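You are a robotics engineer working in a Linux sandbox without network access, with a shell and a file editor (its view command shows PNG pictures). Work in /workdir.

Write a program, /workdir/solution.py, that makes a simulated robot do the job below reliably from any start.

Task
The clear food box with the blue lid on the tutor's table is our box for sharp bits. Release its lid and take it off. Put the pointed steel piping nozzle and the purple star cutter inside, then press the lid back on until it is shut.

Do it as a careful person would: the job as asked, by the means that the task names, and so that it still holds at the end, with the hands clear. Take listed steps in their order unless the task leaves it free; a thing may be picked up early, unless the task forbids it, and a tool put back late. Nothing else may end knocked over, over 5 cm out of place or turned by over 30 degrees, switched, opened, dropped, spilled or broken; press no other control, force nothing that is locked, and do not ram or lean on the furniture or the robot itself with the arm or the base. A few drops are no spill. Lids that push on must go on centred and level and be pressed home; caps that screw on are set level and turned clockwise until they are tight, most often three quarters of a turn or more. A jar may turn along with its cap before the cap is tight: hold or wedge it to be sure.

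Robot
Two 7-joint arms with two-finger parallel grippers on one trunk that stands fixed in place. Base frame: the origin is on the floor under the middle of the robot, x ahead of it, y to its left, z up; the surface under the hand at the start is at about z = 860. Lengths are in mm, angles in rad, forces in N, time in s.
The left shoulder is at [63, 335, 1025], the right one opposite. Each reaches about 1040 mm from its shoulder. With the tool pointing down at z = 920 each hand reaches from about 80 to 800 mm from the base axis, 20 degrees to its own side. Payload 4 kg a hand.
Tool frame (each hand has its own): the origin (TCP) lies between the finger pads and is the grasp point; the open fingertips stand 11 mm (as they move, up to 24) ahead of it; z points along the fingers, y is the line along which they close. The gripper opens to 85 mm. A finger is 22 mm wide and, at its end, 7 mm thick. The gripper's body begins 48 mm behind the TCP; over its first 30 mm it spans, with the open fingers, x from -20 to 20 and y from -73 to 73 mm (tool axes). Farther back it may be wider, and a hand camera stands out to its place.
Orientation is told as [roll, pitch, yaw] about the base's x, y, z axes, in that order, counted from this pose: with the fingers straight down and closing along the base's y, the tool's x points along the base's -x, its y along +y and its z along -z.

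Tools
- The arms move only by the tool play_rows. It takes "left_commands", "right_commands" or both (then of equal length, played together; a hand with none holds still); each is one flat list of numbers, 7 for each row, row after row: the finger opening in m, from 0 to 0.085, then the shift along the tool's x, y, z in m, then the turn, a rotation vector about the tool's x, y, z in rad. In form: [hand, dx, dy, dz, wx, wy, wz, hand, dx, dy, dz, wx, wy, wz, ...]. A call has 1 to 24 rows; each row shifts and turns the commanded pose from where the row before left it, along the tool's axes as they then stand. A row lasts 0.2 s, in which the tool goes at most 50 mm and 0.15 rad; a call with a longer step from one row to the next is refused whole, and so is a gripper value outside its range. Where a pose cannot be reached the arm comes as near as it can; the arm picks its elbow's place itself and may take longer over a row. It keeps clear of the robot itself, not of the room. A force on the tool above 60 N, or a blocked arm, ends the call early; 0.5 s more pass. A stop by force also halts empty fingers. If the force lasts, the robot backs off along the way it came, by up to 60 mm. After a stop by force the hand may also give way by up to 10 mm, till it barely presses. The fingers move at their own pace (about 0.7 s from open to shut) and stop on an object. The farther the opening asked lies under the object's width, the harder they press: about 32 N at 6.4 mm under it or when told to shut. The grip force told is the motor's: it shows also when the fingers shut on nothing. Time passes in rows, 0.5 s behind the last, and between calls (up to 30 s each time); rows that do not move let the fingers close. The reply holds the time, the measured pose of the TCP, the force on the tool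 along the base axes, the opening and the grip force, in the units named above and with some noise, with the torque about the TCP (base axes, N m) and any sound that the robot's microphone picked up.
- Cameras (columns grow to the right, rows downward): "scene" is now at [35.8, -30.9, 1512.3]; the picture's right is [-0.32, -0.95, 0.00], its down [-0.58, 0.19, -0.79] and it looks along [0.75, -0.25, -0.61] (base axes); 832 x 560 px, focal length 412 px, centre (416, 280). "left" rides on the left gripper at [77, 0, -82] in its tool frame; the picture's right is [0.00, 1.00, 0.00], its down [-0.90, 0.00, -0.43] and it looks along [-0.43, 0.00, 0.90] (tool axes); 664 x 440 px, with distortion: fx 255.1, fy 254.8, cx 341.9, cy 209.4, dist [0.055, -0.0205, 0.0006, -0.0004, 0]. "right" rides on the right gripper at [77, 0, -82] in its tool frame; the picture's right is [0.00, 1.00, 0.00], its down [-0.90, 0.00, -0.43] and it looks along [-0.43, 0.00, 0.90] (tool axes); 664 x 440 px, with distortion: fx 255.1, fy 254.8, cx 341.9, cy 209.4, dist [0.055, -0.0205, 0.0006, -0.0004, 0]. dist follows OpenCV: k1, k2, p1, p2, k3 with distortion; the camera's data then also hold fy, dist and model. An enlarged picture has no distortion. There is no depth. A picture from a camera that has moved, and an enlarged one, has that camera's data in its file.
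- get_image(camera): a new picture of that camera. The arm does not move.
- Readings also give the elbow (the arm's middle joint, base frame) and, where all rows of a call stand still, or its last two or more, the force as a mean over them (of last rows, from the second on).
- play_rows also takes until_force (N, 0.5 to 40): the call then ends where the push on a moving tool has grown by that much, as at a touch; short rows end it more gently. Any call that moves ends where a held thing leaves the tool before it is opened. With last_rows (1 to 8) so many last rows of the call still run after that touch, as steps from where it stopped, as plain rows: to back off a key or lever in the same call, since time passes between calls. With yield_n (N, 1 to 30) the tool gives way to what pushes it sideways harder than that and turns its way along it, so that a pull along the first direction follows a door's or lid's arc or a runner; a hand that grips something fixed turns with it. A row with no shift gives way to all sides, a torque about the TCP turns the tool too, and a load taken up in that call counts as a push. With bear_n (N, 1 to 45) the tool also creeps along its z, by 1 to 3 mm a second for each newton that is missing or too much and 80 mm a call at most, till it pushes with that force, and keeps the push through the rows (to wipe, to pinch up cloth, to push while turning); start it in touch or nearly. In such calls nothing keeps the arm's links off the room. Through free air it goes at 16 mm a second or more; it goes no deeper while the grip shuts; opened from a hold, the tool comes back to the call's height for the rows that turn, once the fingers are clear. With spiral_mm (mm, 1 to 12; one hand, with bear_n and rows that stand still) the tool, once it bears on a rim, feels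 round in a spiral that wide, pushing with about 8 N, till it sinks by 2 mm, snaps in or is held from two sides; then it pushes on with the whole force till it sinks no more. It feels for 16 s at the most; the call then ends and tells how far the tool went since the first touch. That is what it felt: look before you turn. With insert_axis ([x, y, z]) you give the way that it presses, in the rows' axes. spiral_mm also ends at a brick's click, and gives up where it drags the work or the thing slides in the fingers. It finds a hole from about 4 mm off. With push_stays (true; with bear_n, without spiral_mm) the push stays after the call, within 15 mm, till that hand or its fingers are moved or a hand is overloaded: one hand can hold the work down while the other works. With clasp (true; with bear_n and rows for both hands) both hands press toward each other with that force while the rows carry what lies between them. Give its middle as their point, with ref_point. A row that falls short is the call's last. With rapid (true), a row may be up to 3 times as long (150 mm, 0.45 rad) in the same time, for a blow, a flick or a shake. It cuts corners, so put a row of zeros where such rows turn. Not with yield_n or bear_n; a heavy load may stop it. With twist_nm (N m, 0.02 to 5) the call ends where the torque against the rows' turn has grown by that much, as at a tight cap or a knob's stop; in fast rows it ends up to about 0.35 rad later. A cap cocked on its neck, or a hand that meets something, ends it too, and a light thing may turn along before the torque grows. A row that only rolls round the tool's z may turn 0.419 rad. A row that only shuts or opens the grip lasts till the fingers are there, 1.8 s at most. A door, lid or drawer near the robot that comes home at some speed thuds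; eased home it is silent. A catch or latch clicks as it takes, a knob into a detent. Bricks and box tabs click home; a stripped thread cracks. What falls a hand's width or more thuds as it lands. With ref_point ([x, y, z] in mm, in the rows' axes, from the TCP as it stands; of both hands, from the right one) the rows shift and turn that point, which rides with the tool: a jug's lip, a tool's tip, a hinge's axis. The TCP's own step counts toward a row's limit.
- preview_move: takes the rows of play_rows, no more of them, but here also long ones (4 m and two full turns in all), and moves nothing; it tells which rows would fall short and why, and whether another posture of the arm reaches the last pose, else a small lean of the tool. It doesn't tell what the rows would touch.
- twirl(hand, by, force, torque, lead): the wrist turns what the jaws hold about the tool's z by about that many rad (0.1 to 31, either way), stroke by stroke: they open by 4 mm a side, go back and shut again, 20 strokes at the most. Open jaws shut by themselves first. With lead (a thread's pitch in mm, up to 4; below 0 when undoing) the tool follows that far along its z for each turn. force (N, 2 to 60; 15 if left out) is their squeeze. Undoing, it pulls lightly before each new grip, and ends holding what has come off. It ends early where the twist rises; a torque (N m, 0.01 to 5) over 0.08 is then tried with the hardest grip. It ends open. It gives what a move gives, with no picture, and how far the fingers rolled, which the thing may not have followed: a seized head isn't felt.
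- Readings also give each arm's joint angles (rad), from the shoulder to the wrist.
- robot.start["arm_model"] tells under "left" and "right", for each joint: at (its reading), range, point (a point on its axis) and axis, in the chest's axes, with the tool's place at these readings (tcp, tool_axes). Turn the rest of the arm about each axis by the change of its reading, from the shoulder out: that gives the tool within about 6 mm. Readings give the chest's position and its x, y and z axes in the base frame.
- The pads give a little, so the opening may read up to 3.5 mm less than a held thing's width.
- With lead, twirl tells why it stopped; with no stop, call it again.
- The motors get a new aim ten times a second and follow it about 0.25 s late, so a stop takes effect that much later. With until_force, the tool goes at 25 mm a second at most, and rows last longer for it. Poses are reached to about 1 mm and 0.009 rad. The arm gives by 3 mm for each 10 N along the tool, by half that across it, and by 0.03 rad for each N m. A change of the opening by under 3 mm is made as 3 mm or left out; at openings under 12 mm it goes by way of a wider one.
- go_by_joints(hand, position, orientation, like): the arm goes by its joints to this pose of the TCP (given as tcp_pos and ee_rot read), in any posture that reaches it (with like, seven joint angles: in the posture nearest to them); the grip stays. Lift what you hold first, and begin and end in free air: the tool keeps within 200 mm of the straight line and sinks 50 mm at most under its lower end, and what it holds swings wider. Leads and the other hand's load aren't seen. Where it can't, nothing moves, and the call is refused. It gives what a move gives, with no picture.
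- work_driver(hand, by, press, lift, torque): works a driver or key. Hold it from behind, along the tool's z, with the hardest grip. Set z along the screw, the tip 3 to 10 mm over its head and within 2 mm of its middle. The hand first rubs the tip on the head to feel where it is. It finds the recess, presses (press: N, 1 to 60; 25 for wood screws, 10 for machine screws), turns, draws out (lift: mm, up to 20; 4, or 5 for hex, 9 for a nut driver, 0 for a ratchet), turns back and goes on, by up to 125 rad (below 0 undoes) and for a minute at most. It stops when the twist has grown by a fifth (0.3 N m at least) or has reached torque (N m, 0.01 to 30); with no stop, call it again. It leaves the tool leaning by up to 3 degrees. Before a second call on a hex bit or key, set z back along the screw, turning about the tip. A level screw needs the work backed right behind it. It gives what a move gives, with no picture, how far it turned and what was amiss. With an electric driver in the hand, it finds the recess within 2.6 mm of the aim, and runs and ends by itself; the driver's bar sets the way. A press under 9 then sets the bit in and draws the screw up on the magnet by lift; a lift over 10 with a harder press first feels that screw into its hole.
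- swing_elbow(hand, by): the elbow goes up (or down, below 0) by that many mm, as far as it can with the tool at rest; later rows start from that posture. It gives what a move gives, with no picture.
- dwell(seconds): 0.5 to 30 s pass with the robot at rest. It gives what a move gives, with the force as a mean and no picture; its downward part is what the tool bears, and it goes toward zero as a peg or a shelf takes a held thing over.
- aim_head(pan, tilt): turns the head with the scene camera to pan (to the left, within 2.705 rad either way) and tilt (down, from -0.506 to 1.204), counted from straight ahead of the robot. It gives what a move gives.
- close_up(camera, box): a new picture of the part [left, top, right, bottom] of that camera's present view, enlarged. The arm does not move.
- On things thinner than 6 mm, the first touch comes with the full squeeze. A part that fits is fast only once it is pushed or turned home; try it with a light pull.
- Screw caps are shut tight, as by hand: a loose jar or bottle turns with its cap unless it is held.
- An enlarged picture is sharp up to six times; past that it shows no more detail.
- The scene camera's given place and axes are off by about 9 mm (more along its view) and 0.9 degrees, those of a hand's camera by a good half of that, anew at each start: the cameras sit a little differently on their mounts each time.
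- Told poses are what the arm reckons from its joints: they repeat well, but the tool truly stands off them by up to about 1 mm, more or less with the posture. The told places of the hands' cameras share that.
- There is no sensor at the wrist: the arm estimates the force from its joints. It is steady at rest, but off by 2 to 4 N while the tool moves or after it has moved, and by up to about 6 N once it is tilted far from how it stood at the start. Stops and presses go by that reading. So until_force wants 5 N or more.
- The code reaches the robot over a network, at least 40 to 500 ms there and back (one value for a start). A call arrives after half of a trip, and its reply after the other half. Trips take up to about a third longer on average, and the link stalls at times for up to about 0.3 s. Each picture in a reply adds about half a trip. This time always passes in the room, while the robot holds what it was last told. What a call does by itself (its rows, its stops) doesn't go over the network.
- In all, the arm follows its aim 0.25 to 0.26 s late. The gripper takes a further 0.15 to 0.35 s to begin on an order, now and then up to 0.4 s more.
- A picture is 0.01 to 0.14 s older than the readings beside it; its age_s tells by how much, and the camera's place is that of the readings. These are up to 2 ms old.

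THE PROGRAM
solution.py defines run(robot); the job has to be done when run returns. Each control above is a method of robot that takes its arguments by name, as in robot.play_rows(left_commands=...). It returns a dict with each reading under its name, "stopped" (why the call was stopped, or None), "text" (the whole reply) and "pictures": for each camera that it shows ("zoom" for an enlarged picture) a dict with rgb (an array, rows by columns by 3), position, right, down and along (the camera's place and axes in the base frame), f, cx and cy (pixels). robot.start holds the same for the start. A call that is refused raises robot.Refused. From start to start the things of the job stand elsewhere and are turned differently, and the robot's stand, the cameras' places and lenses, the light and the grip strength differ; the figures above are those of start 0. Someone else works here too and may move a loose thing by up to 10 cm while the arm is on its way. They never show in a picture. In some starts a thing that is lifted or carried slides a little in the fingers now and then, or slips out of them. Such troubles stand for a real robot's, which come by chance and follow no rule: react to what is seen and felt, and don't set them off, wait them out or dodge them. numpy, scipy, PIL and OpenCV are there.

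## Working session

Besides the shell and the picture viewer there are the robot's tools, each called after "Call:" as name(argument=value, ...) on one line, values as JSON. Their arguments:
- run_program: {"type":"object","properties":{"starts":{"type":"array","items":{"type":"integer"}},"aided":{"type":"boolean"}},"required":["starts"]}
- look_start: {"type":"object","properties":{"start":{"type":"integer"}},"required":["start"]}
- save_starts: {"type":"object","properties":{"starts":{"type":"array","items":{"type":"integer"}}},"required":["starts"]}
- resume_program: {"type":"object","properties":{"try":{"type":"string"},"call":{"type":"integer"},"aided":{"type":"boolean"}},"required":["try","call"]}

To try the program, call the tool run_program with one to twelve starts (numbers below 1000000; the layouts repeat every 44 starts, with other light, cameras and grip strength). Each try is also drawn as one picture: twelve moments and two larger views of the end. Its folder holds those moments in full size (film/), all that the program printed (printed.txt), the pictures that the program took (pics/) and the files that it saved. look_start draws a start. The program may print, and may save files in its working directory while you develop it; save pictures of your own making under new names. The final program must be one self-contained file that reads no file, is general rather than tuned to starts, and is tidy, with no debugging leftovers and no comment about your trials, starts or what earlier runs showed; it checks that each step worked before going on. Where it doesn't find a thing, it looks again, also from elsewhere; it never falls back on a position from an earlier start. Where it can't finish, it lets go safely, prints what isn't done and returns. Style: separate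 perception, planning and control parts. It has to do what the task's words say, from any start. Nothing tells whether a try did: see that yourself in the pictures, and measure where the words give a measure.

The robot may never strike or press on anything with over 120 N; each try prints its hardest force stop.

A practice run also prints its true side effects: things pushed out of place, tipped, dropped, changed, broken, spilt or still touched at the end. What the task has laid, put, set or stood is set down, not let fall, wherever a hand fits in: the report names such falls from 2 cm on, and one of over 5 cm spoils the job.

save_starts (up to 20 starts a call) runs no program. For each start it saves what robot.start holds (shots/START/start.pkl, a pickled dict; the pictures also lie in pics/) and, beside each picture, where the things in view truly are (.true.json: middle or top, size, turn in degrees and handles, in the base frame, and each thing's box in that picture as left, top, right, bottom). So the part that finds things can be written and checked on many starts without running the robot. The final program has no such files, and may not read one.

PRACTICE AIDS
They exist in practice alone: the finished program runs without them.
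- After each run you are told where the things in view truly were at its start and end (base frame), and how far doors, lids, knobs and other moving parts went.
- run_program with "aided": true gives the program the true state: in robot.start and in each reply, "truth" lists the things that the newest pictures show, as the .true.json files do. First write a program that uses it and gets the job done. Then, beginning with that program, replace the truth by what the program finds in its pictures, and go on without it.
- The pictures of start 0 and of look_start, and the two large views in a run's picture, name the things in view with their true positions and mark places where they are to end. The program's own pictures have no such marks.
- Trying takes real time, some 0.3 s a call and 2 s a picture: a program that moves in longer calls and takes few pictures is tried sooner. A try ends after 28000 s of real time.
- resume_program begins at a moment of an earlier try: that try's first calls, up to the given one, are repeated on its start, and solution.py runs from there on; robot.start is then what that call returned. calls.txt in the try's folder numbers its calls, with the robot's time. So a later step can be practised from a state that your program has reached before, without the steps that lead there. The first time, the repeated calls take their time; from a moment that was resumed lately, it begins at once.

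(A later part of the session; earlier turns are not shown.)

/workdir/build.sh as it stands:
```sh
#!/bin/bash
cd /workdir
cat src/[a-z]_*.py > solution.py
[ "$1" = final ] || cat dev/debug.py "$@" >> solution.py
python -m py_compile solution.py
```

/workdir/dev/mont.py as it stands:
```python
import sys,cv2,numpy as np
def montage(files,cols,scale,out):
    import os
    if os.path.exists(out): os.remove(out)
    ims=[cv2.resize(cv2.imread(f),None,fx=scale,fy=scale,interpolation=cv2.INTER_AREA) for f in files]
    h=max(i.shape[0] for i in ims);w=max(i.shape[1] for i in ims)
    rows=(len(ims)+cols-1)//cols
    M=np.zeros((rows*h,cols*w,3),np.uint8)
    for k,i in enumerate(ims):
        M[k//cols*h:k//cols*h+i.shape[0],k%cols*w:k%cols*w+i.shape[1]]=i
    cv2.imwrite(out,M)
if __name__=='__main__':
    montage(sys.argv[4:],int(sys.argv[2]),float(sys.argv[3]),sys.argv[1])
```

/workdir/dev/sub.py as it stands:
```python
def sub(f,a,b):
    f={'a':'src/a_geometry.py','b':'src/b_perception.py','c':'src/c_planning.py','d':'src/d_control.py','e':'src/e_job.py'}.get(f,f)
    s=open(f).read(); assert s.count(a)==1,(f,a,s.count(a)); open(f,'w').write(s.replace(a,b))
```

Call:
run_program(starts=[1011,1025,1029,1033,1037,1041,1045,1049,1053,1057,1061,1065])

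```text
start 1011: the program ran to its end; ended at 354 s after 208 calls; force stops 0; side effects: none; picture: runs/054_start1011/film.png
truly, at the start (base frame, mm): food box middle [818.0, -70.0, 890.0], turned 90.0 degrees; used piping nozzle middle [790.0, 92.0, 881.0], turned 83.0 degrees; star cookie cutter middle [821.0, -268.0, 870.0], turned -132.0 degrees; right tutor socket switch middle [322.0, 27.0, 931.0], turned to -7.0 degrees (shut -7.0, open 7.0); left tutor socket switch middle [322.0, -17.0, 931.0], turned to -7.0 degrees (shut -7.0, open 7.0); two-tier marbled cake middle [575.0, 385.0, 991.0], turned 90.0 degrees; plain cookie middle [598.0, -220.0, 864.0], turned 90.0 degrees
truly, at the end (base frame, mm): food box middle [782.0, -70.0, 890.0], turned 88.0 degrees; used piping nozzle middle [799.0, -41.0, 885.0], turned 81.0 degrees; star cookie cutter middle [789.0, -83.0, 874.0], turned -102.0 degrees; two-tier marbled cake middle [575.0, 385.0, 991.0], turned 90.0 degrees
truly, parts that move: right tutor socket switch turns from -7 (shut) to 7 (open) degrees: -7 at the start, -7 to -7 on the way, -7 at the end; left tutor socket switch turns from -7 (shut) to 7 (open) degrees: -7 at the start, -7 to -7 on the way, -7 at the end
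Done: both sharp bits are in the shut box.

start 1025: the program ran to its end; ended at 374 s after 199 calls; force stops 0; side effects: none; picture: runs/054_start1025/film.png
truly, at the start (base frame, mm): food box middle [711.0, -20.0, 890.0], turned 90.0 degrees; used piping nozzle middle [549.0, 226.0, 881.0], turned -112.0 degrees; star cookie cutter middle [663.0, -217.0, 870.0], turned 150.0 degrees; right tutor socket switch middle [272.0, 77.0, 931.0], turned to -7.0 degrees (shut -7.0, open 7.0); left tutor socket switch middle [272.0, 33.0, 931.0], turned to -7.0 degrees (shut -7.0, open 7.0); two-tier marbled cake middle [525.0, 435.0, 991.0], turned 90.0 degrees; plain cookie middle [491.0, -170.0, 864.0], turned 90.0 degrees; lid middle [711.0, -20.0, 919.0], turned 90.0 degrees
truly, at the end (base frame, mm): food box middle [721.0, -22.0, 890.0], turned 87.0 degrees; used piping nozzle middle [723.0, 21.0, 885.0], turned -115.0 degrees; star cookie cutter middle [719.0, -35.0, 874.0], turned -175.0 degrees; two-tier marbled cake middle [525.0, 435.0, 991.0], turned 90.0 degrees
truly, parts that move: right tutor socket switch turns from -7 (shut) to 7 (open) degrees: -7 at the start, -7 to -7 on the way, -7 at the end; left tutor socket switch turns from -7 (shut) to 7 (open) degrees: -7 at the start, -7 to -7 on the way, -7 at the end
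Done: both sharp bits are in the shut box.

start 1029: the program ran to its end; ended at 365 s after 210 calls; force stops 0; side effects: none; picture: runs/054_start1029/film.png
truly, at the start (base frame, mm): food box middle [783.0, 30.0, 890.0], turned 90.0 degrees; used piping nozzle middle [680.0, 71.0, 881.0], turned 89.0 degrees; star cookie cutter middle [633.0, -337.0, 870.0], turned -26.0 degrees; right tutor socket switch middle [272.0, 127.0, 931.0], turned to -7.0 degrees (shut -7.0, open 7.0); left tutor socket switch middle [272.0, 83.0, 931.0], turned to -7.0 degrees (shut -7.0, open 7.0); plain cookie middle [563.0, -120.0, 864.0], turned 90.0 degrees
truly, at the end (base frame, mm): food box middle [776.0, 38.0, 890.0], turned 91.0 degrees; used piping nozzle middle [775.0, 85.0, 885.0], turned 62.0 degrees; star cookie cutter middle [783.0, 32.0, 874.0], turned 9.0 degrees; two-tier marbled cake middle [525.0, 485.0, 991.0], turned 90.0 degrees
truly, parts that move: right tutor socket switch turns from -7 (shut) to 7 (open) degrees: -7 at the start, -7 to -7 on the way, -7 at the end; left tutor socket switch turns from -7 (shut) to 7 (open) degrees: -7 at the start, -7 to -7 on the way, -7 at the end
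Done: both sharp bits are in the shut box.

start 1033: the program ran to its end; ended at 350 s after 192 calls; force stops 0; side effects: none; picture: runs/054_start1033/film.png
truly, at the start (base frame, mm): food box middle [630.0, -132.0, 890.0], turned 90.0 degrees; used piping nozzle middle [446.0, -94.0, 881.0], turned -98.0 degrees; star cookie cutter middle [742.0, -339.0, 870.0], turned -89.0 degrees; right tutor socket switch middle [272.0, 77.0, 931.0], turned to -7.0 degrees (shut -7.0, open 7.0); left tutor socket switch middle [272.0, 33.0, 931.0], turned to -7.0 degrees (shut -7.0, open 7.0); plain cookie middle [410.0, -282.0, 864.0], turned 90.0 degrees; lid middle [630.0, -132.0, 919.0], turned 90.0 degrees; two-tier marbled cake middle [525.0, 435.0, 991.0], turned 90.0 degrees
truly, at the end (base frame, mm): food box middle [640.0, -128.0, 890.0], turned 90.0 degrees; used piping nozzle middle [643.0, -78.0, 885.0], turned -115.0 degrees; star cookie cutter middle [641.0, -137.0, 874.0], turned -72.0 degrees; two-tier marbled cake middle [525.0, 435.0, 991.0], turned 90.0 degrees
truly, parts that move: right tutor socket switch turns from -7 (shut) to 7 (open) degrees: -7 at the start, -7 to -7 on the way, -7 at the end; left tutor socket switch turns from -7 (shut) to 7 (open) degrees: -7 at the start, -7 to -7 on the way, -7 at the end
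Done: both sharp bits are in the shut box.

start 1037: the program ran to its end; ended at 325 s after 191 calls; force stops 0; side effects: none; picture: runs/054_start1037/film.png
truly, at the start (base frame, mm): food box middle [630.0, -128.0, 890.0], turned 90.0 degrees; used piping nozzle middle [575.0, 98.0, 881.0], turned -176.0 degrees; star cookie cutter middle [519.0, -232.0, 870.0], turned -37.0 degrees; right tutor socket switch middle [272.0, 77.0, 931.0], turned to -7.0 degrees (shut -7.0, open 7.0); left tutor socket switch middle [272.0, 33.0, 931.0], turned to -7.0 degrees (shut -7.0, open 7.0); plain cookie middle [410.0, -278.0, 864.0], turned 90.0 degrees; lid middle [630.0, -128.0, 919.0], turned 90.0 degrees; two-tier marbled cake middle [525.0, 435.0, 991.0], turned 90.0 degrees
truly, at the end (base frame, mm): food box middle [639.0, -126.0, 890.0], turned 88.0 degrees; used piping nozzle middle [638.0, -74.0, 885.0], turned -149.0 degrees; star cookie cutter middle [643.0, -144.0, 874.0], turned -47.0 degrees; two-tier marbled cake middle [525.0, 435.0, 991.0], turned 90.0 degrees
truly, parts that move: right tutor socket switch turns from -7 (shut) to 7 (open) degrees: -7 at the start, -7 to -7 on the way, -7 at the end; left tutor socket switch turns from -7 (shut) to 7 (open) degrees: -7 at the start, -7 to -7 on the way, -7 at the end
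Done: both sharp bits are in the shut box.

start 1041: the program ran to its end; ended at 409 s after 203 calls; force stops 0; side effects: none; picture: runs/054_start1041/film.png
truly, at the start (base frame, mm): food box middle [630.0, 21.0, 890.0], turned 90.0 degrees; used piping nozzle middle [786.0, 307.0, 881.0], turned -30.0 degrees; star cookie cutter middle [524.0, -251.0, 870.0], turned 48.0 degrees; plain cookie middle [410.0, -129.0, 864.0], turned 90.0 degrees; right tutor socket switch middle [272.0, 177.0, 931.0], turned to -7.0 degrees (shut -7.0, open 7.0); left tutor socket switch middle [272.0, 133.0, 931.0], turned to -7.0 degrees (shut -7.0, open 7.0); lid middle [630.0, 21.0, 919.0], turned 90.0 degrees
truly, at the end (base frame, mm): food box middle [638.0, 23.0, 890.0], turned 88.0 degrees; used piping nozzle middle [635.0, -30.0, 885.0], turned -115.0 degrees; star cookie cutter middle [640.0, 32.0, 874.0], turned 70.0 degrees; two-tier marbled cake middle [525.0, 535.0, 991.0], turned 90.0 degrees
truly, parts that move: right tutor socket switch turns from -7 (shut) to 7 (open) degrees: -7 at the start, -7 to -7 on the way, -7 at the end; left tutor socket switch turns from -7 (shut) to 7 (open) degrees: -7 at the start, -7 to -7 on the way, -7 at the end
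Done: both sharp bits are in the shut box.

start 1045: the program ran to its end; ended at 430 s after 241 calls; force stops 0; side effects: none; picture: runs/054_start1045/film.png
truly, at the start (base frame, mm): food box middle [630.0, -222.0, 890.0], turned 90.0 degrees; used piping nozzle middle [498.0, -17.0, 881.0], turned -6.0 degrees; star cookie cutter middle [733.0, -474.0, 870.0], turned -177.0 degrees; plain cookie middle [410.0, -372.0, 864.0], turned 90.0 degrees; right tutor socket switch middle [272.0, 27.0, 931.0], turned to -7.0 degrees (shut -7.0, open 7.0); left tutor socket switch middle [272.0, -17.0, 931.0], turned to -7.0 degrees (shut -7.0, open 7.0); lid middle [630.0, -222.0, 919.0], turned 90.0 degrees
truly, at the end (base frame, mm): food box middle [623.0, -221.0, 890.0], turned 89.0 degrees; used piping nozzle middle [623.0, -273.0, 885.0], turned -24.0 degrees; star cookie cutter middle [621.0, -217.0, 874.0], turned -145.0 degrees; two-tier marbled cake middle [525.0, 385.0, 991.0], turned 90.0 degrees; plain cookie middle [410.0, -372.0, 864.0], turned 90.0 degrees
truly, parts that move: right tutor socket switch turns from -7 (shut) to 7 (open) degrees: -7 at the start, -7 to -7 on the way, -7 at the end; left tutor socket switch turns from -7 (shut) to 7 (open) degrees: -7 at the start, -7 to -7 on the way, -7 at the end
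Trouble: the right hand lost what it held.
Trouble: the left hand lost what it held.
Done: both sharp bits are in the shut box.

start 1049: the program ran to its end; ended at 358 s after 203 calls; force stops 0; side effects: none; picture: runs/054_start1049/film.png
truly, at the start (base frame, mm): food box middle [630.0, 26.0, 890.0], turned 90.0 degrees; used piping nozzle middle [778.0, 82.0, 881.0], turned -145.0 degrees; star cookie cutter middle [786.0, -131.0, 870.0], turned -47.0 degrees; right tutor socket switch middle [272.0, 77.0, 931.0], turned to -7.0 degrees (shut -7.0, open 7.0); left tutor socket switch middle [272.0, 33.0, 931.0], turned to -7.0 degrees (shut -7.0, open 7.0); two-tier marbled cake middle [525.0, 435.0, 991.0], turned 90.0 degrees; lid middle [630.0, 26.0, 919.0], turned 90.0 degrees; plain cookie middle [410.0, -124.0, 864.0], turned 90.0 degrees
truly, at the end (base frame, mm): food box middle [639.0, 29.0, 890.0], turned 88.0 degrees; used piping nozzle middle [638.0, -23.0, 885.0], turned 154.0 degrees; star cookie cutter middle [639.0, 34.0, 874.0], turned -79.0 degrees; two-tier marbled cake middle [525.0, 435.0, 991.0], turned 90.0 degrees
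truly, parts that move: right tutor socket switch turns from -7 (shut) to 7 (open) degrees: -7 at the start, -7 to -7 on the way, -7 at the end; left tutor socket switch turns from -7 (shut) to 7 (open) degrees: -7 at the start, -7 to -7 on the way, -7 at the end
Done: both sharp bits are in the shut box.

start 1053: the program ran to its end; ended at 393 s after 222 calls; force stops 0; side effects: none; picture: runs/054_start1053/film.png
truly, at the start (base frame, mm): food box middle [680.0, 88.0, 890.0], turned 90.0 degrees; used piping nozzle middle [590.0, 110.0, 881.0], turned 73.0 degrees; star cookie cutter middle [844.0, -110.0, 870.0], turned 69.0 degrees; right tutor socket switch middle [322.0, 127.0, 931.0], turned to -7.0 degrees (shut -7.0, open 7.0); plain cookie middle [460.0, -62.0, 864.0], turned 90.0 degrees; left tutor socket switch middle [322.0, 83.0, 931.0], turned to -7.0 degrees (shut -7.0, open 7.0); two-tier marbled cake middle [575.0, 485.0, 991.0], turned 90.0 degrees; lid middle [680.0, 88.0, 919.0], turned 90.0 degrees
truly, at the end (base frame, mm): food box middle [690.0, 90.0, 890.0], turned 90.0 degrees; used piping nozzle middle [690.0, 40.0, 885.0], turned 59.0 degrees; star cookie cutter middle [695.0, 99.0, 874.0], turned 65.0 degrees; two-tier marbled cake middle [575.0, 485.0, 991.0], turned 90.0 degrees
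truly, parts that move: right tutor socket switch turns from -7 (shut) to 7 (open) degrees: -7 at the start, -7 to -7 on the way, -7 at the end; left tutor socket switch turns from -7 (shut) to 7 (open) degrees: -7 at the start, -7 to -7 on the way, -7 at the end
Done: both sharp bits are in the shut box.

start 1057: the program ran to its end; ended at 366 s after 195 calls; force stops 0; side effects: none; picture: runs/054_start1057/film.png
truly, at the start (base frame, mm): food box middle [680.0, 37.0, 890.0], turned 90.0 degrees; used piping nozzle middle [814.0, 152.0, 881.0], turned -56.0 degrees; star cookie cutter middle [599.0, -276.0, 870.0], turned 150.0 degrees; right tutor socket switch middle [322.0, 77.0, 931.0], turned to -7.0 degrees (shut -7.0, open 7.0); left tutor socket switch middle [322.0, 33.0, 931.0], turned to -7.0 degrees (shut -7.0, open 7.0); plain cookie middle [460.0, -113.0, 864.0], turned 90.0 degrees; two-tier marbled cake middle [575.0, 435.0, 991.0], turned 90.0 degrees; lid middle [680.0, 37.0, 919.0], turned 90.0 degrees
truly, at the end (base frame, mm): food box middle [688.0, 40.0, 890.0], turned 88.0 degrees; used piping nozzle middle [686.0, -10.0, 885.0], turned -127.0 degrees; star cookie cutter middle [687.0, 47.0, 874.0], turned 135.0 degrees; two-tier marbled cake middle [575.0, 435.0, 991.0], turned 90.0 degrees
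truly, parts that move: right tutor socket switch turns from -7 (shut) to 7 (open) degrees: -7 at the start, -7 to -7 on the way, -7 at the end; left tutor socket switch turns from -7 (shut) to 7 (open) degrees: -7 at the start, -7 to -7 on the way, -7 at the end
Done: both sharp bits are in the shut box.

start 1061: the program ran to its end; ended at 321 s after 197 calls; force stops 0; side effects: none; picture: runs/054_start1061/film.png
truly, at the start (base frame, mm): food box middle [711.0, -20.0, 890.0], turned 90.0 degrees; used piping nozzle middle [611.0, 54.0, 881.0], turned -143.0 degrees; star cookie cutter middle [654.0, -159.0, 870.0], turned 129.0 degrees; right tutor socket switch middle [322.0, 77.0, 931.0], turned to -7.0 degrees (shut -7.0, open 7.0); left tutor socket switch middle [322.0, 33.0, 931.0], turned to -7.0 degrees (shut -7.0, open 7.0); plain cookie middle [491.0, -170.0, 864.0], turned 90.0 degrees; two-tier marbled cake middle [575.0, 435.0, 991.0], turned 90.0 degrees; lid middle [711.0, -20.0, 919.0], turned 90.0 degrees
truly, at the end (base frame, mm): food box middle [724.0, -18.0, 890.0], turned 88.0 degrees; used piping nozzle middle [722.0, -63.0, 885.0], turned -160.0 degrees; star cookie cutter middle [730.0, -2.0, 874.0], turned 77.0 degrees; two-tier marbled cake middle [575.0, 435.0, 991.0], turned 90.0 degrees
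truly, parts that move: right tutor socket switch turns from -7 (shut) to 7 (open) degrees: -7 at the start, -7 to -7 on the way, -7 at the end; left tutor socket switch turns from -7 (shut) to 7 (open) degrees: -7 at the start, -7 to -7 on the way, -7 at the end
Done: both sharp bits are in the shut box.

start 1065: the program ran to its end; ended at 322 s after 192 calls; force stops 0; side effects: none; picture: runs/054_start1065/film.png
truly, at the start (base frame, mm): food box middle [665.0, -20.0, 890.0], turned 90.0 degrees; used piping nozzle middle [444.0, 133.0, 881.0], turned -32.0 degrees; star cookie cutter middle [520.0, -19.0, 870.0], turned 34.0 degrees; right tutor socket switch middle [272.0, 77.0, 931.0], turned to -7.0 degrees (shut -7.0, open 7.0); left tutor socket switch middle [272.0, 33.0, 931.0], turned to -7.0 degrees (shut -7.0, open 7.0); plain cookie middle [445.0, -170.0, 864.0], turned 90.0 degrees; two-tier marbled cake middle [525.0, 435.0, 991.0], turned 90.0 degrees; lid middle [665.0, -20.0, 919.0], turned 90.0 degrees
truly, at the end (base frame, mm): food box middle [675.0, -17.0, 890.0], turned 89.0 degrees; used piping nozzle middle [678.0, 33.0, 885.0], turned -43.0 degrees; star cookie cutter middle [679.0, -24.0, 874.0], turned -1.0 degrees; two-tier marbled cake middle [525.0, 435.0, 991.0], turned 90.0 degrees
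truly, parts that move: right tutor socket switch turns from -7 (shut) to 7 (open) degrees: -7 at the start, -7 to -7 on the way, -7 at the end; left tutor socket switch turns from -7 (shut) to 7 (open) degrees: -7 at the start, -7 to -7 on the way, -7 at the end
Done: both sharp bits are in the shut box.
```

View /workdir/runs/054_start1045/film.png

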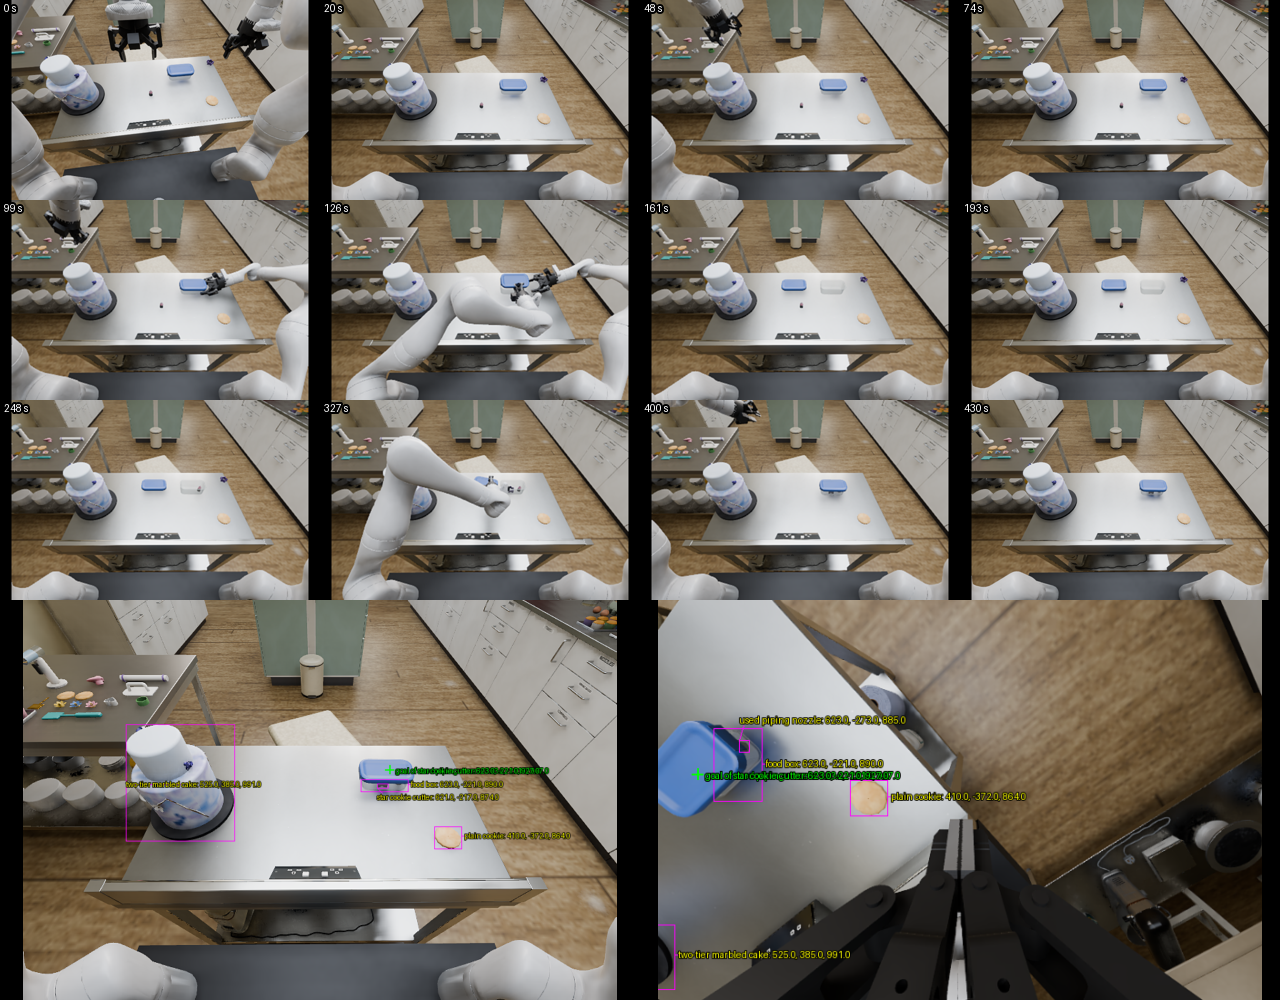

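```bash
cd /workdir; ./py dev/mont.py /tmp/m.png 4 0.45 $(for d in runs/054_*; do ls $d/pics/*zoom.png | tail -1; done)
```

```text
(no output)
```

View /tmp/m.png

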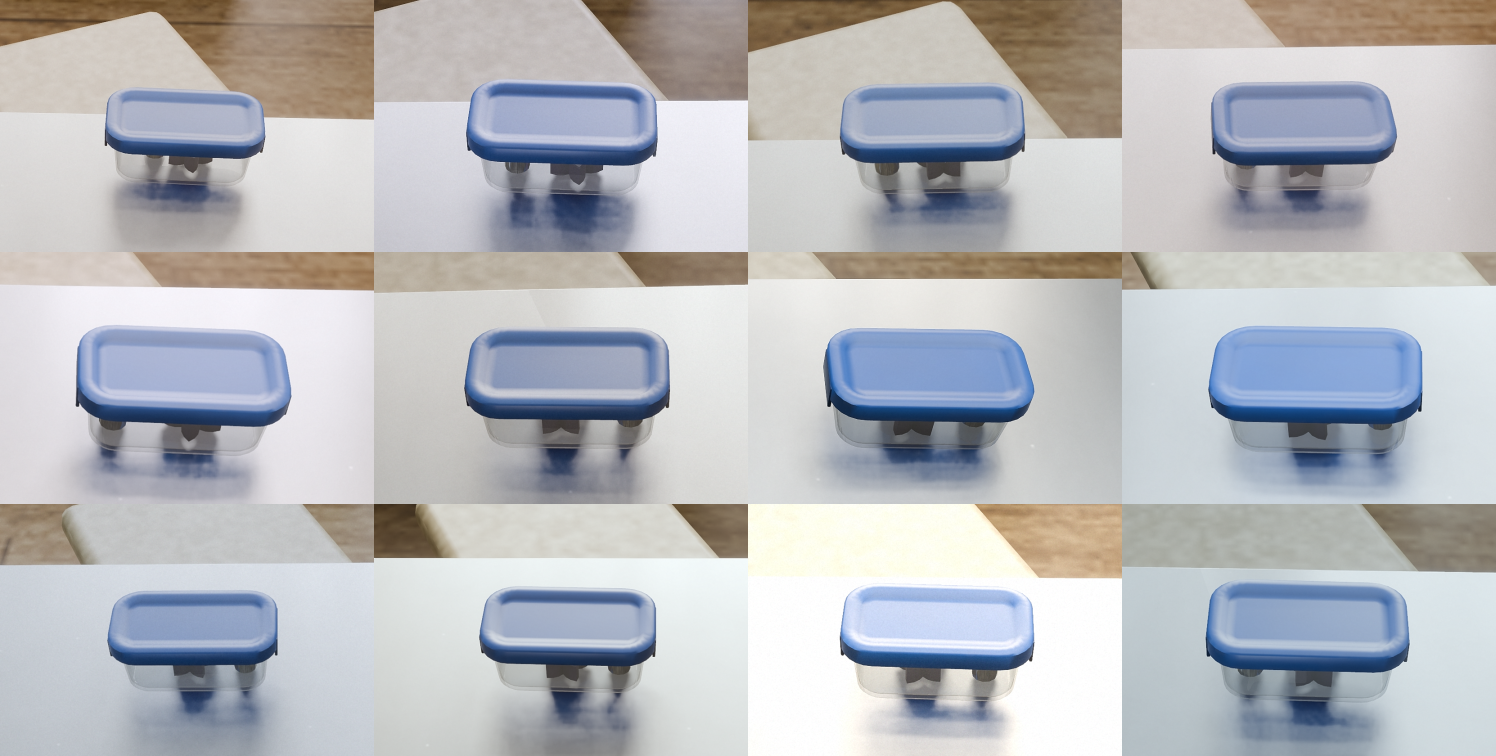

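```bash
cd /workdir; sed -n 303,306p src/c_planning.py; cat > /tmp/e.py <<'E'
from sub import sub
sub('c','''            Leg(grips.release, target, 3, loaded=True, in_box=in_box), Leg(grips.release, target, 1, in_box=in_box)]
''','''            Leg(grips.release, target, 3, loaded=True, in_box=in_box),
            Leg(grips.release, target, 1, in_box=in_box)]
''')
sub('c','''@dataclass
class Leg:
    """One straight stretch of a route."""
''','''@dataclass
class Leg:
    """One straight stretch of a route; near names the things that the hand is meant to come close to."""
''')
sub('c','''class Plan:
    hand: str
''','''class Plan:
    """A route for one hand, with the arm's posture at each of its poses.

    choice is its number among the routes on offer, grip the tool's pose in the frame of the thing
    taken, spot the pose in which that is to end, and slide the way that it is slid over the table.
    """
    hand: str
''')
E
./py /tmp/e.py; ./build.sh final; awk 'length>115{print FILENAME": "FNR": "length}' src/*.py
```

```text
    return [Leg(grips.opening, from_box, 2), Leg(grips.opening, source, 3), Leg(grips.width, source, 2),
            Leg(grips.width, steps=8, loaded=True),
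            Leg(grips.release, target, 3, loaded=True, in_box=in_box), Leg(grips.release, target, 1, in_box=in_box)]
```

Call:
run_program(starts=[20022,31022,45023,52020,60130,71111,88888,93457,123456,234567,345678,456789])

```text
start 20022: the program ran to its end; ended at 351 s after 204 calls; force stops 0; side effects: none; picture: runs/055_start20022/film.png
truly, at the start (base frame, mm): food box middle [680.0, 108.0, 890.0], turned 90.0 degrees; used piping nozzle middle [580.0, 285.0, 881.0], turned 30.0 degrees; star cookie cutter middle [633.0, -286.0, 870.0], turned -44.0 degrees; plain cookie middle [460.0, -42.0, 864.0], turned 90.0 degrees; right tutor socket switch middle [322.0, 127.0, 931.0], turned to -7.0 degrees (shut -7.0, open 7.0); left tutor socket switch middle [322.0, 83.0, 931.0], turned to -7.0 degrees (shut -7.0, open 7.0); lid middle [680.0, 108.0, 919.0], turned 90.0 degrees
truly, at the end (base frame, mm): food box middle [692.0, 107.0, 890.0], turned 88.0 degrees; used piping nozzle middle [694.0, 158.0, 885.0], turned 21.0 degrees; star cookie cutter middle [692.0, 99.0, 874.0], turned -67.0 degrees; two-tier marbled cake middle [575.0, 485.0, 991.0], turned 90.0 degrees
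truly, parts that move: right tutor socket switch turns from -7 (shut) to 7 (open) degrees: -7 at the start, -7 to -7 on the way, -7 at the end; left tutor socket switch turns from -7 (shut) to 7 (open) degrees: -7 at the start, -7 to -7 on the way, -7 at the end
Done: both sharp bits are in the shut box.

start 31022: the program ran to its end; ended at 500 s after 270 calls; force stops 0; side effects: none; picture: runs/055_start31022/film.png
truly, at the start (base frame, mm): food box middle [680.0, 108.0, 890.0], turned 90.0 degrees; used piping nozzle middle [580.0, 285.0, 881.0], turned 30.0 degrees; star cookie cutter middle [633.0, -286.0, 870.0], turned -44.0 degrees; plain cookie middle [460.0, -42.0, 864.0], turned 90.0 degrees; right tutor socket switch middle [322.0, 127.0, 931.0], turned to -7.0 degrees (shut -7.0, open 7.0); left tutor socket switch middle [322.0, 83.0, 931.0], turned to -7.0 degrees (shut -7.0, open 7.0); lid middle [680.0, 108.0, 919.0], turned 90.0 degrees; two-tier marbled cake middle [575.0, 485.0, 991.0], turned 90.0 degrees
truly, at the end (base frame, mm): food box middle [706.0, 111.0, 890.0], turned 89.0 degrees; used piping nozzle middle [706.0, 161.0, 885.0], turned 20.0 degrees; star cookie cutter middle [707.0, 102.0, 874.0], turned -66.0 degrees; two-tier marbled cake middle [575.0, 485.0, 991.0], turned 90.0 degrees
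truly, parts that move: right tutor socket switch turns from -7 (shut) to 7 (open) degrees: -7 at the start, -7 to -7 on the way, -7 at the end; left tutor socket switch turns from -7 (shut) to 7 (open) degrees: -7 at the start, -7 to -7 on the way, -7 at the end
Done: both sharp bits are in the shut box.

start 45023: the program ran to its end; ended at 386 s after 197 calls; force stops 0; side effects: none; picture: runs/055_start45023/film.png
truly, at the start (base frame, mm): food box middle [680.0, 91.0, 890.0], turned 90.0 degrees; used piping nozzle middle [745.0, 285.0, 881.0], turned -177.0 degrees; star cookie cutter middle [774.0, -227.0, 870.0], turned 158.0 degrees; right tutor socket switch middle [322.0, 127.0, 931.0], turned to -7.0 degrees (shut -7.0, open 7.0); left tutor socket switch middle [322.0, 83.0, 931.0], turned to -7.0 degrees (shut -7.0, open 7.0); plain cookie middle [460.0, -59.0, 864.0], turned 90.0 degrees; lid middle [680.0, 91.0, 919.0], turned 90.0 degrees
truly, at the end (base frame, mm): food box middle [690.0, 92.0, 890.0], turned 90.0 degrees; used piping nozzle middle [690.0, 42.0, 885.0], turned 153.0 degrees; star cookie cutter middle [693.0, 101.0, 874.0], turned 150.0 degrees; two-tier marbled cake middle [575.0, 485.0, 991.0], turned 90.0 degrees
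truly, parts that move: right tutor socket switch turns from -7 (shut) to 7 (open) degrees: -7 at the start, -7 to -7 on the way, -7 at the end; left tutor socket switch turns from -7 (shut) to 7 (open) degrees: -7 at the start, -7 to -7 on the way, -7 at the end
Done: both sharp bits are in the shut box.

start 52020: the program ran to its end; ended at 316 s after 194 calls; force stops 0; side effects: none; picture: runs/055_start52020/film.png
truly, at the start (base frame, mm): food box middle [630.0, -172.0, 890.0], turned 90.0 degrees; used piping nozzle middle [722.0, -109.0, 881.0], turned -58.0 degrees; star cookie cutter middle [519.0, -235.0, 870.0], turned -143.0 degrees; plain cookie middle [410.0, -322.0, 864.0], turned 90.0 degrees; left tutor socket switch middle [272.0, 33.0, 931.0], turned to -7.0 degrees (shut -7.0, open 7.0); right tutor socket switch middle [272.0, 77.0, 931.0], turned to -7.0 degrees (shut -7.0, open 7.0); lid middle [630.0, -172.0, 919.0], turned 90.0 degrees
truly, at the end (base frame, mm): food box middle [641.0, -172.0, 890.0], turned 90.0 degrees; used piping nozzle middle [643.0, -123.0, 885.0], turned 12.0 degrees; star cookie cutter middle [640.0, -188.0, 874.0], turned -144.0 degrees; two-tier marbled cake middle [525.0, 435.0, 991.0], turned 90.0 degrees; plain cookie middle [410.0, -322.0, 864.0], turned 90.0 degrees
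truly, parts that move: left tutor socket switch turns from -7 (shut) to 7 (open) degrees: -7 at the start, -7 to -7 on the way, -7 at the end; right tutor socket switch turns from -7 (shut) to 7 (open) degrees: -7 at the start, -7 to -7 on the way, -7 at the end
Done: both sharp bits are in the shut box.

start 60130: the program ran to its end; ended at 345 s after 198 calls; force stops 0; side effects: none; picture: runs/055_start60130/film.png
truly, at the start (base frame, mm): food box middle [590.0, -20.0, 890.0], turned 90.0 degrees; used piping nozzle middle [500.0, 176.0, 881.0], turned -174.0 degrees; star cookie cutter middle [562.0, -327.0, 870.0], turned -102.0 degrees; right tutor socket switch middle [272.0, 77.0, 931.0], turned to -7.0 degrees (shut -7.0, open 7.0); left tutor socket switch middle [272.0, 33.0, 931.0], turned to -7.0 degrees (shut -7.0, open 7.0); plain cookie middle [370.0, -170.0, 864.0], turned 90.0 degrees; lid middle [590.0, -20.0, 919.0], turned 90.0 degrees; two-tier marbled cake middle [525.0, 435.0, 991.0], turned 90.0 degrees
truly, at the end (base frame, mm): food box middle [595.0, -22.0, 890.0], turned 88.0 degrees; used piping nozzle middle [597.0, 29.0, 885.0], turned -163.0 degrees; star cookie cutter middle [596.0, -38.0, 874.0], turned -116.0 degrees; two-tier marbled cake middle [525.0, 435.0, 991.0], turned 90.0 degrees
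truly, parts that move: right tutor socket switch turns from -7 (shut) to 7 (open) degrees: -7 at the start, -7 to -7 on the way, -7 at the end; left tutor socket switch turns from -7 (shut) to 7 (open) degrees: -7 at the start, -7 to -7 on the way, -7 at the end
Done: both sharp bits are in the shut box.

start 71111: the program ran to its end; ended at 432 s after 199 calls; force stops 0; side effects: none; picture: runs/055_start71111/film.png
truly, at the start (base frame, mm): food box middle [663.0, 30.0, 890.0], turned 90.0 degrees; used piping nozzle middle [387.0, 168.0, 881.0], turned 98.0 degrees; star cookie cutter middle [554.0, -207.0, 870.0], turned -24.0 degrees; right tutor socket switch middle [272.0, 127.0, 931.0], turned to -7.0 degrees (shut -7.0, open 7.0); plain cookie middle [443.0, -120.0, 864.0], turned 90.0 degrees; left tutor socket switch middle [272.0, 83.0, 931.0], turned to -7.0 degrees (shut -7.0, open 7.0); lid middle [663.0, 30.0, 919.0], turned 90.0 degrees; two-tier marbled cake middle [525.0, 485.0, 991.0], turned 90.0 degrees
truly, at the end (base frame, mm): food box middle [670.0, 30.0, 890.0], turned 89.0 degrees; used piping nozzle middle [669.0, -21.0, 885.0], turned 129.0 degrees; star cookie cutter middle [673.0, 37.0, 874.0], turned -2.0 degrees; two-tier marbled cake middle [525.0, 485.0, 991.0], turned 90.0 degrees
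truly, parts that move: right tutor socket switch turns from -7 (shut) to 7 (open) degrees: -7 at the start, -7 to -7 on the way, -7 at the end; left tutor socket switch turns from -7 (shut) to 7 (open) degrees: -7 at the start, -7 to -7 on the way, -7 at the end
Done: both sharp bits are in the shut box.

start 88888: the program ran to its end; ended at 2982 s after 1076 calls; force stops 0; side effects: none; picture: runs/055_start88888/film.png
truly, at the start (base frame, mm): food box middle [680.0, 126.0, 890.0], turned 90.0 degrees; used piping nozzle middle [549.0, 104.0, 881.0], turned 86.0 degrees; star cookie cutter middle [606.0, -107.0, 870.0], turned 13.0 degrees; right tutor socket switch middle [322.0, 127.0, 931.0], turned to -7.0 degrees (shut -7.0, open 7.0); left tutor socket switch middle [322.0, 83.0, 931.0], turned to -7.0 degrees (shut -7.0, open 7.0); plain cookie middle [460.0, -24.0, 864.0], turned 90.0 degrees; lid middle [680.0, 126.0, 919.0], turned 90.0 degrees
truly, at the end (base frame, mm): food box middle [681.0, 128.0, 890.0], turned 90.0 degrees; used piping nozzle middle [507.0, 36.0, 881.0], turned 86.0 degrees; star cookie cutter middle [606.0, -107.0, 870.0], turned 13.0 degrees; plain cookie middle [460.0, -24.0, 864.0], turned 90.0 degrees; left tutor socket switch middle [322.0, 83.0, 931.0], turned to -7.0 degrees (shut -7.0, open 7.0); right tutor socket switch middle [322.0, 127.0, 931.0], turned to -7.0 degrees (shut -7.0, open 7.0); lid middle [573.0, -279.0, 878.0], turned 50.0 degrees; two-tier marbled cake middle [575.0, 485.0, 991.0], turned 90.0 degrees
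truly, parts that move: right tutor socket switch turns from -7 (shut) to 7 (open) degrees: -7 at the start, -7 to -7 on the way, -7 at the end; left tutor socket switch turns from -7 (shut) to 7 (open) degrees: -7 at the start, -7 to -7 on the way, -7 at the end
Trouble: the nozzle does not stay in its place.
Trouble: the nozzle does not stay in its place.
Trouble: the nozzle does not stay in its place.
Trouble: the nozzle does not stay in its place.
Trouble: the nozzle does not stay in its place.
Trouble: the nozzle does not stay in its place.
Trouble: the nozzle does not stay in its place.
Trouble: the nozzle does not stay in its place.
Trouble: the nozzle does not stay in its place.
Trouble: the nozzle does not stay in its place.
Trouble: the nozzle does not stay in its place.
Trouble: the nozzle does not stay in its place.
Trouble: the nozzle does not stay in its place.
Trouble: the nozzle does not stay in its place.
Trouble: the nozzle does not stay in its place.
Trouble: the nozzle does not stay in its place.
Trouble: the nozzle does not stay in its place.
Trouble: the nozzle does not stay in its place.
Trouble: the nozzle does not stay in its place.
Trouble: the nozzle does not stay in its place.
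Trouble: the nozzle does not stay in its place.
Trouble: the nozzle does not stay in its place.
Trouble: the nozzle does not stay in its place.
Trouble: the nozzle does not stay in its place.
Trouble: the nozzle does not stay in its place.
Trouble: the nozzle does not stay in its place.
Trouble: the nozzle does not stay in its place.
Trouble: the nozzle does not stay in its place.
Not done: the nozzle is not in the box, the star is not in the box, the lid is not shut.

start 93457: the program ran to its end; ended at 374 s after 195 calls; force stops 0; side effects: none; picture: runs/055_start93457/film.png
truly, at the start (base frame, mm): food box middle [680.0, 37.0, 890.0], turned 90.0 degrees; used piping nozzle middle [814.0, 152.0, 881.0], turned -56.0 degrees; star cookie cutter middle [599.0, -276.0, 870.0], turned 150.0 degrees; right tutor socket switch middle [322.0, 77.0, 931.0], turned to -7.0 degrees (shut -7.0, open 7.0); plain cookie middle [460.0, -113.0, 864.0], turned 90.0 degrees; left tutor socket switch middle [322.0, 33.0, 931.0], turned to -7.0 degrees (shut -7.0, open 7.0); lid middle [680.0, 37.0, 919.0], turned 90.0 degrees; two-tier marbled cake middle [575.0, 435.0, 991.0], turned 90.0 degrees
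truly, at the end (base frame, mm): food box middle [693.0, 36.0, 890.0], turned 89.0 degrees; used piping nozzle middle [692.0, -16.0, 885.0], turned -125.0 degrees; star cookie cutter middle [692.0, 43.0, 874.0], turned 143.0 degrees; two-tier marbled cake middle [575.0, 435.0, 991.0], turned 90.0 degrees
truly, parts that move: right tutor socket switch turns from -7 (shut) to 7 (open) degrees: -7 at the start, -7 to -7 on the way, -7 at the end; left tutor socket switch turns from -7 (shut) to 7 (open) degrees: -7 at the start, -7 to -7 on the way, -7 at the end
Done: both sharp bits are in the shut box.

start 123456: the program ran to its end; ended at 342 s after 195 calls; force stops 0; side effects: none; picture: runs/055_start123456/film.png
truly, at the start (base frame, mm): food box middle [762.0, 30.0, 890.0], turned 90.0 degrees; used piping nozzle middle [493.0, 332.0, 881.0], turned -79.0 degrees; star cookie cutter middle [594.0, -349.0, 870.0], turned -73.0 degrees; right tutor socket switch middle [272.0, 127.0, 931.0], turned to -7.0 degrees (shut -7.0, open 7.0); left tutor socket switch middle [272.0, 83.0, 931.0], turned to -7.0 degrees (shut -7.0, open 7.0); plain cookie middle [542.0, -120.0, 864.0], turned 90.0 degrees
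truly, at the end (base frame, mm): food box middle [769.0, 35.0, 890.0], turned 89.0 degrees; used piping nozzle middle [763.0, 82.0, 885.0], turned -159.0 degrees; star cookie cutter middle [773.0, 15.0, 874.0], turned -26.0 degrees; two-tier marbled cake middle [525.0, 485.0, 991.0], turned 90.0 degrees
truly, parts that move: right tutor socket switch turns from -7 (shut) to 7 (open) degrees: -7 at the start, -7 to -7 on the way, -7 at the end; left tutor socket switch turns from -7 (shut) to 7 (open) degrees: -7 at the start, -7 to -7 on the way, -7 at the end; tutor mixer head turns from 0 (shut) to 45 (open) degrees: -0 at the start, -0 to -0 on the way, -0 at the end
Done: both sharp bits are in the shut box.

start 234567: the program ran to its end; ended at 404 s after 212 calls; force stops 0; side effects: none; picture: runs/055_start234567/film.png
truly, at the start (base frame, mm): food box middle [630.0, -152.0, 890.0], turned 90.0 degrees; used piping nozzle middle [665.0, 157.0, 881.0], turned 55.0 degrees; star cookie cutter middle [427.0, -219.0, 870.0], turned -2.0 degrees; left tutor socket switch middle [272.0, 83.0, 931.0], turned to -7.0 degrees (shut -7.0, open 7.0); right tutor socket switch middle [272.0, 127.0, 931.0], turned to -7.0 degrees (shut -7.0, open 7.0); plain cookie middle [410.0, -302.0, 864.0], turned 90.0 degrees; lid middle [630.0, -152.0, 919.0], turned 90.0 degrees
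truly, at the end (base frame, mm): food box middle [638.0, -154.0, 890.0], turned 88.0 degrees; used piping nozzle middle [639.0, -103.0, 885.0], turned 99.0 degrees; star cookie cutter middle [639.0, -172.0, 874.0], turned -58.0 degrees; two-tier marbled cake middle [525.0, 485.0, 991.0], turned 90.0 degrees
truly, parts that move: left tutor socket switch turns from -7 (shut) to 7 (open) degrees: -7 at the start, -7 to -7 on the way, -7 at the end; right tutor socket switch turns from -7 (shut) to 7 (open) degrees: -7 at the start, -7 to -7 on the way, -7 at the end
Done: both sharp bits are in the shut box.

start 345678: the program ran to its end; ended at 312 s after 192 calls; force stops 0; side effects: none; picture: runs/055_start345678/film.png
truly, at the start (base frame, mm): food box middle [680.0, 99.0, 890.0], turned 90.0 degrees; used piping nozzle middle [543.0, 186.0, 881.0], turned 160.0 degrees; star cookie cutter middle [419.0, -213.0, 870.0], turned -121.0 degrees; right tutor socket switch middle [322.0, 227.0, 931.0], turned to -7.0 degrees (shut -7.0, open 7.0); left tutor socket switch middle [322.0, 183.0, 931.0], turned to -7.0 degrees (shut -7.0, open 7.0); plain cookie middle [460.0, -51.0, 864.0], turned 90.0 degrees; lid middle [680.0, 99.0, 919.0], turned 90.0 degrees; two-tier marbled cake middle [575.0, 585.0, 991.0], turned 90.0 degrees
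truly, at the end (base frame, mm): food box middle [689.0, 101.0, 890.0], turned 89.0 degrees; used piping nozzle middle [688.0, 152.0, 885.0], turned 173.0 degrees; star cookie cutter middle [690.0, 92.0, 874.0], turned -80.0 degrees; two-tier marbled cake middle [575.0, 585.0, 991.0], turned 90.0 degrees
truly, parts that move: right tutor socket switch turns from -7 (shut) to 7 (open) degrees: -7 at the start, -7 to -7 on the way, -7 at the end; left tutor socket switch turns from -7 (shut) to 7 (open) degrees: -7 at the start, -7 to -7 on the way, -7 at the end
Done: both sharp bits are in the shut box.

start 456789: the program ran to its end; ended at 409 s after 213 calls; force stops 0; side effects: none; picture: runs/055_start456789/film.png
truly, at the start (base frame, mm): food box middle [630.0, -128.0, 890.0], turned 90.0 degrees; used piping nozzle middle [575.0, 98.0, 881.0], turned -176.0 degrees; star cookie cutter middle [519.0, -232.0, 870.0], turned -38.0 degrees; right tutor socket switch middle [272.0, 77.0, 931.0], turned to -7.0 degrees (shut -7.0, open 7.0); left tutor socket switch middle [272.0, 33.0, 931.0], turned to -7.0 degrees (shut -7.0, open 7.0); lid middle [630.0, -128.0, 919.0], turned 90.0 degrees; two-tier marbled cake middle [525.0, 435.0, 991.0], turned 90.0 degrees; plain cookie middle [410.0, -278.0, 864.0], turned 90.0 degrees
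truly, at the end (base frame, mm): food box middle [640.0, -127.0, 890.0], turned 90.0 degrees; used piping nozzle middle [640.0, -76.0, 885.0], turned -156.0 degrees; star cookie cutter middle [644.0, -142.0, 874.0], turned -26.0 degrees; two-tier marbled cake middle [525.0, 435.0, 991.0], turned 90.0 degrees
truly, parts that move: right tutor socket switch turns from -7 (shut) to 7 (open) degrees: -7 at the start, -7 to -7 on the way, -7 at the end; left tutor socket switch turns from -7 (shut) to 7 (open) degrees: -7 at the start, -7 to -7 on the way, -7 at the end
Trouble: the right fingers shut to 0 mm instead of 52.
Done: both sharp bits are in the shut box.
```

```bash
cd /workdir; ls runs | tail -20; ls runs/055_start88888 runs/055_start88888/pics | head -80; cat runs/055_start88888/printed.txt | head -40
```

```text
054_start1037
054_start1041
054_start1045
054_start1049
054_start1053
054_start1057
054_start1061
054_start1065
055_start123456
055_start20022
055_start234567
055_start31022
055_start345678
055_start45023
055_start456789
055_start52020
055_start60130
055_start71111
055_start88888
055_start93457
runs/055_start88888:
calls.txt
film
film.png
pics
printed.txt
solution.py

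runs/055_start88888/pics:
000_left.json
000_left.png
000_right.json
000_right.png
000_scene.json
000_scene.png
008_scene.json
008_scene.png
009_scene.json
009_scene.png
010_zoom.json
010_zoom.png
015_left.json
015_left.png
016_zoom.json
016_zoom.png
019_left.json
019_left.png
020_zoom.json
020_zoom.png
022_left.json
022_left.png
025_left.json
025_left.png
033_right.json
033_right.png
034_zoom.json
034_zoom.png
037_right.json
037_right.png
038_zoom.json
038_zoom.png
040_right.json
040_right.png
043_right.json
043_right.png
047_scene.json
047_scene.png
048_zoom.json
048_zoom.png
050_scene.json
050_scene.png
051_scene.json
051_scene.png
052_zoom.json
052_zoom.png
053_zoom.json
053_zoom.png
057_left.json
057_left.png
058_zoom.json
058_zoom.png
060_left.json
060_left.png
067_right.json
067_right.png
068_zoom.json
068_zoom.png
075_left.json
075_left.png
076_zoom.json
076_zoom.png
078_left.json
078_left.png
079_zoom.json
079_zoom.png
083_left.json
083_left.png
084_zoom.json
084_zoom.png
087_left.json
Trouble: the nozzle does not stay in its place.
Trouble: the nozzle does not stay in its place.
Trouble: the nozzle does not stay in its place.
Trouble: the nozzle does not stay in its place.
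Trouble: the nozzle does not stay in its place.
Trouble: the nozzle does not stay in its place.
Trouble: the nozzle does not stay in its place.
Trouble: the nozzle does not stay in its place.
Trouble: the nozzle does not stay in its place.
Trouble: the nozzle does not stay in its place.
Trouble: the nozzle does not stay in its place.
Trouble: the nozzle does not stay in its place.
Trouble: the nozzle does not stay in its place.
Trouble: the nozzle does not stay in its place.
Trouble: the nozzle does not stay in its place.
Trouble: the nozzle does not stay in its place.
Trouble: the nozzle does not stay in its place.
Trouble: the nozzle does not stay in its place.
Trouble: the nozzle does not stay in its place.
Trouble: the nozzle does not stay in its place.
Trouble: the nozzle does not stay in its place.
Trouble: the nozzle does not stay in its place.
Trouble: the nozzle does not stay in its place.
Trouble: the nozzle does not stay in its place.
Trouble: the nozzle does not stay in its place.
Trouble: the nozzle does not stay in its place.
Trouble: the nozzle does not stay in its place.
Trouble: the nozzle does not stay in its place.
Not done: the nozzle is not in the box, the star is not in the box, the lid is not shut.
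```

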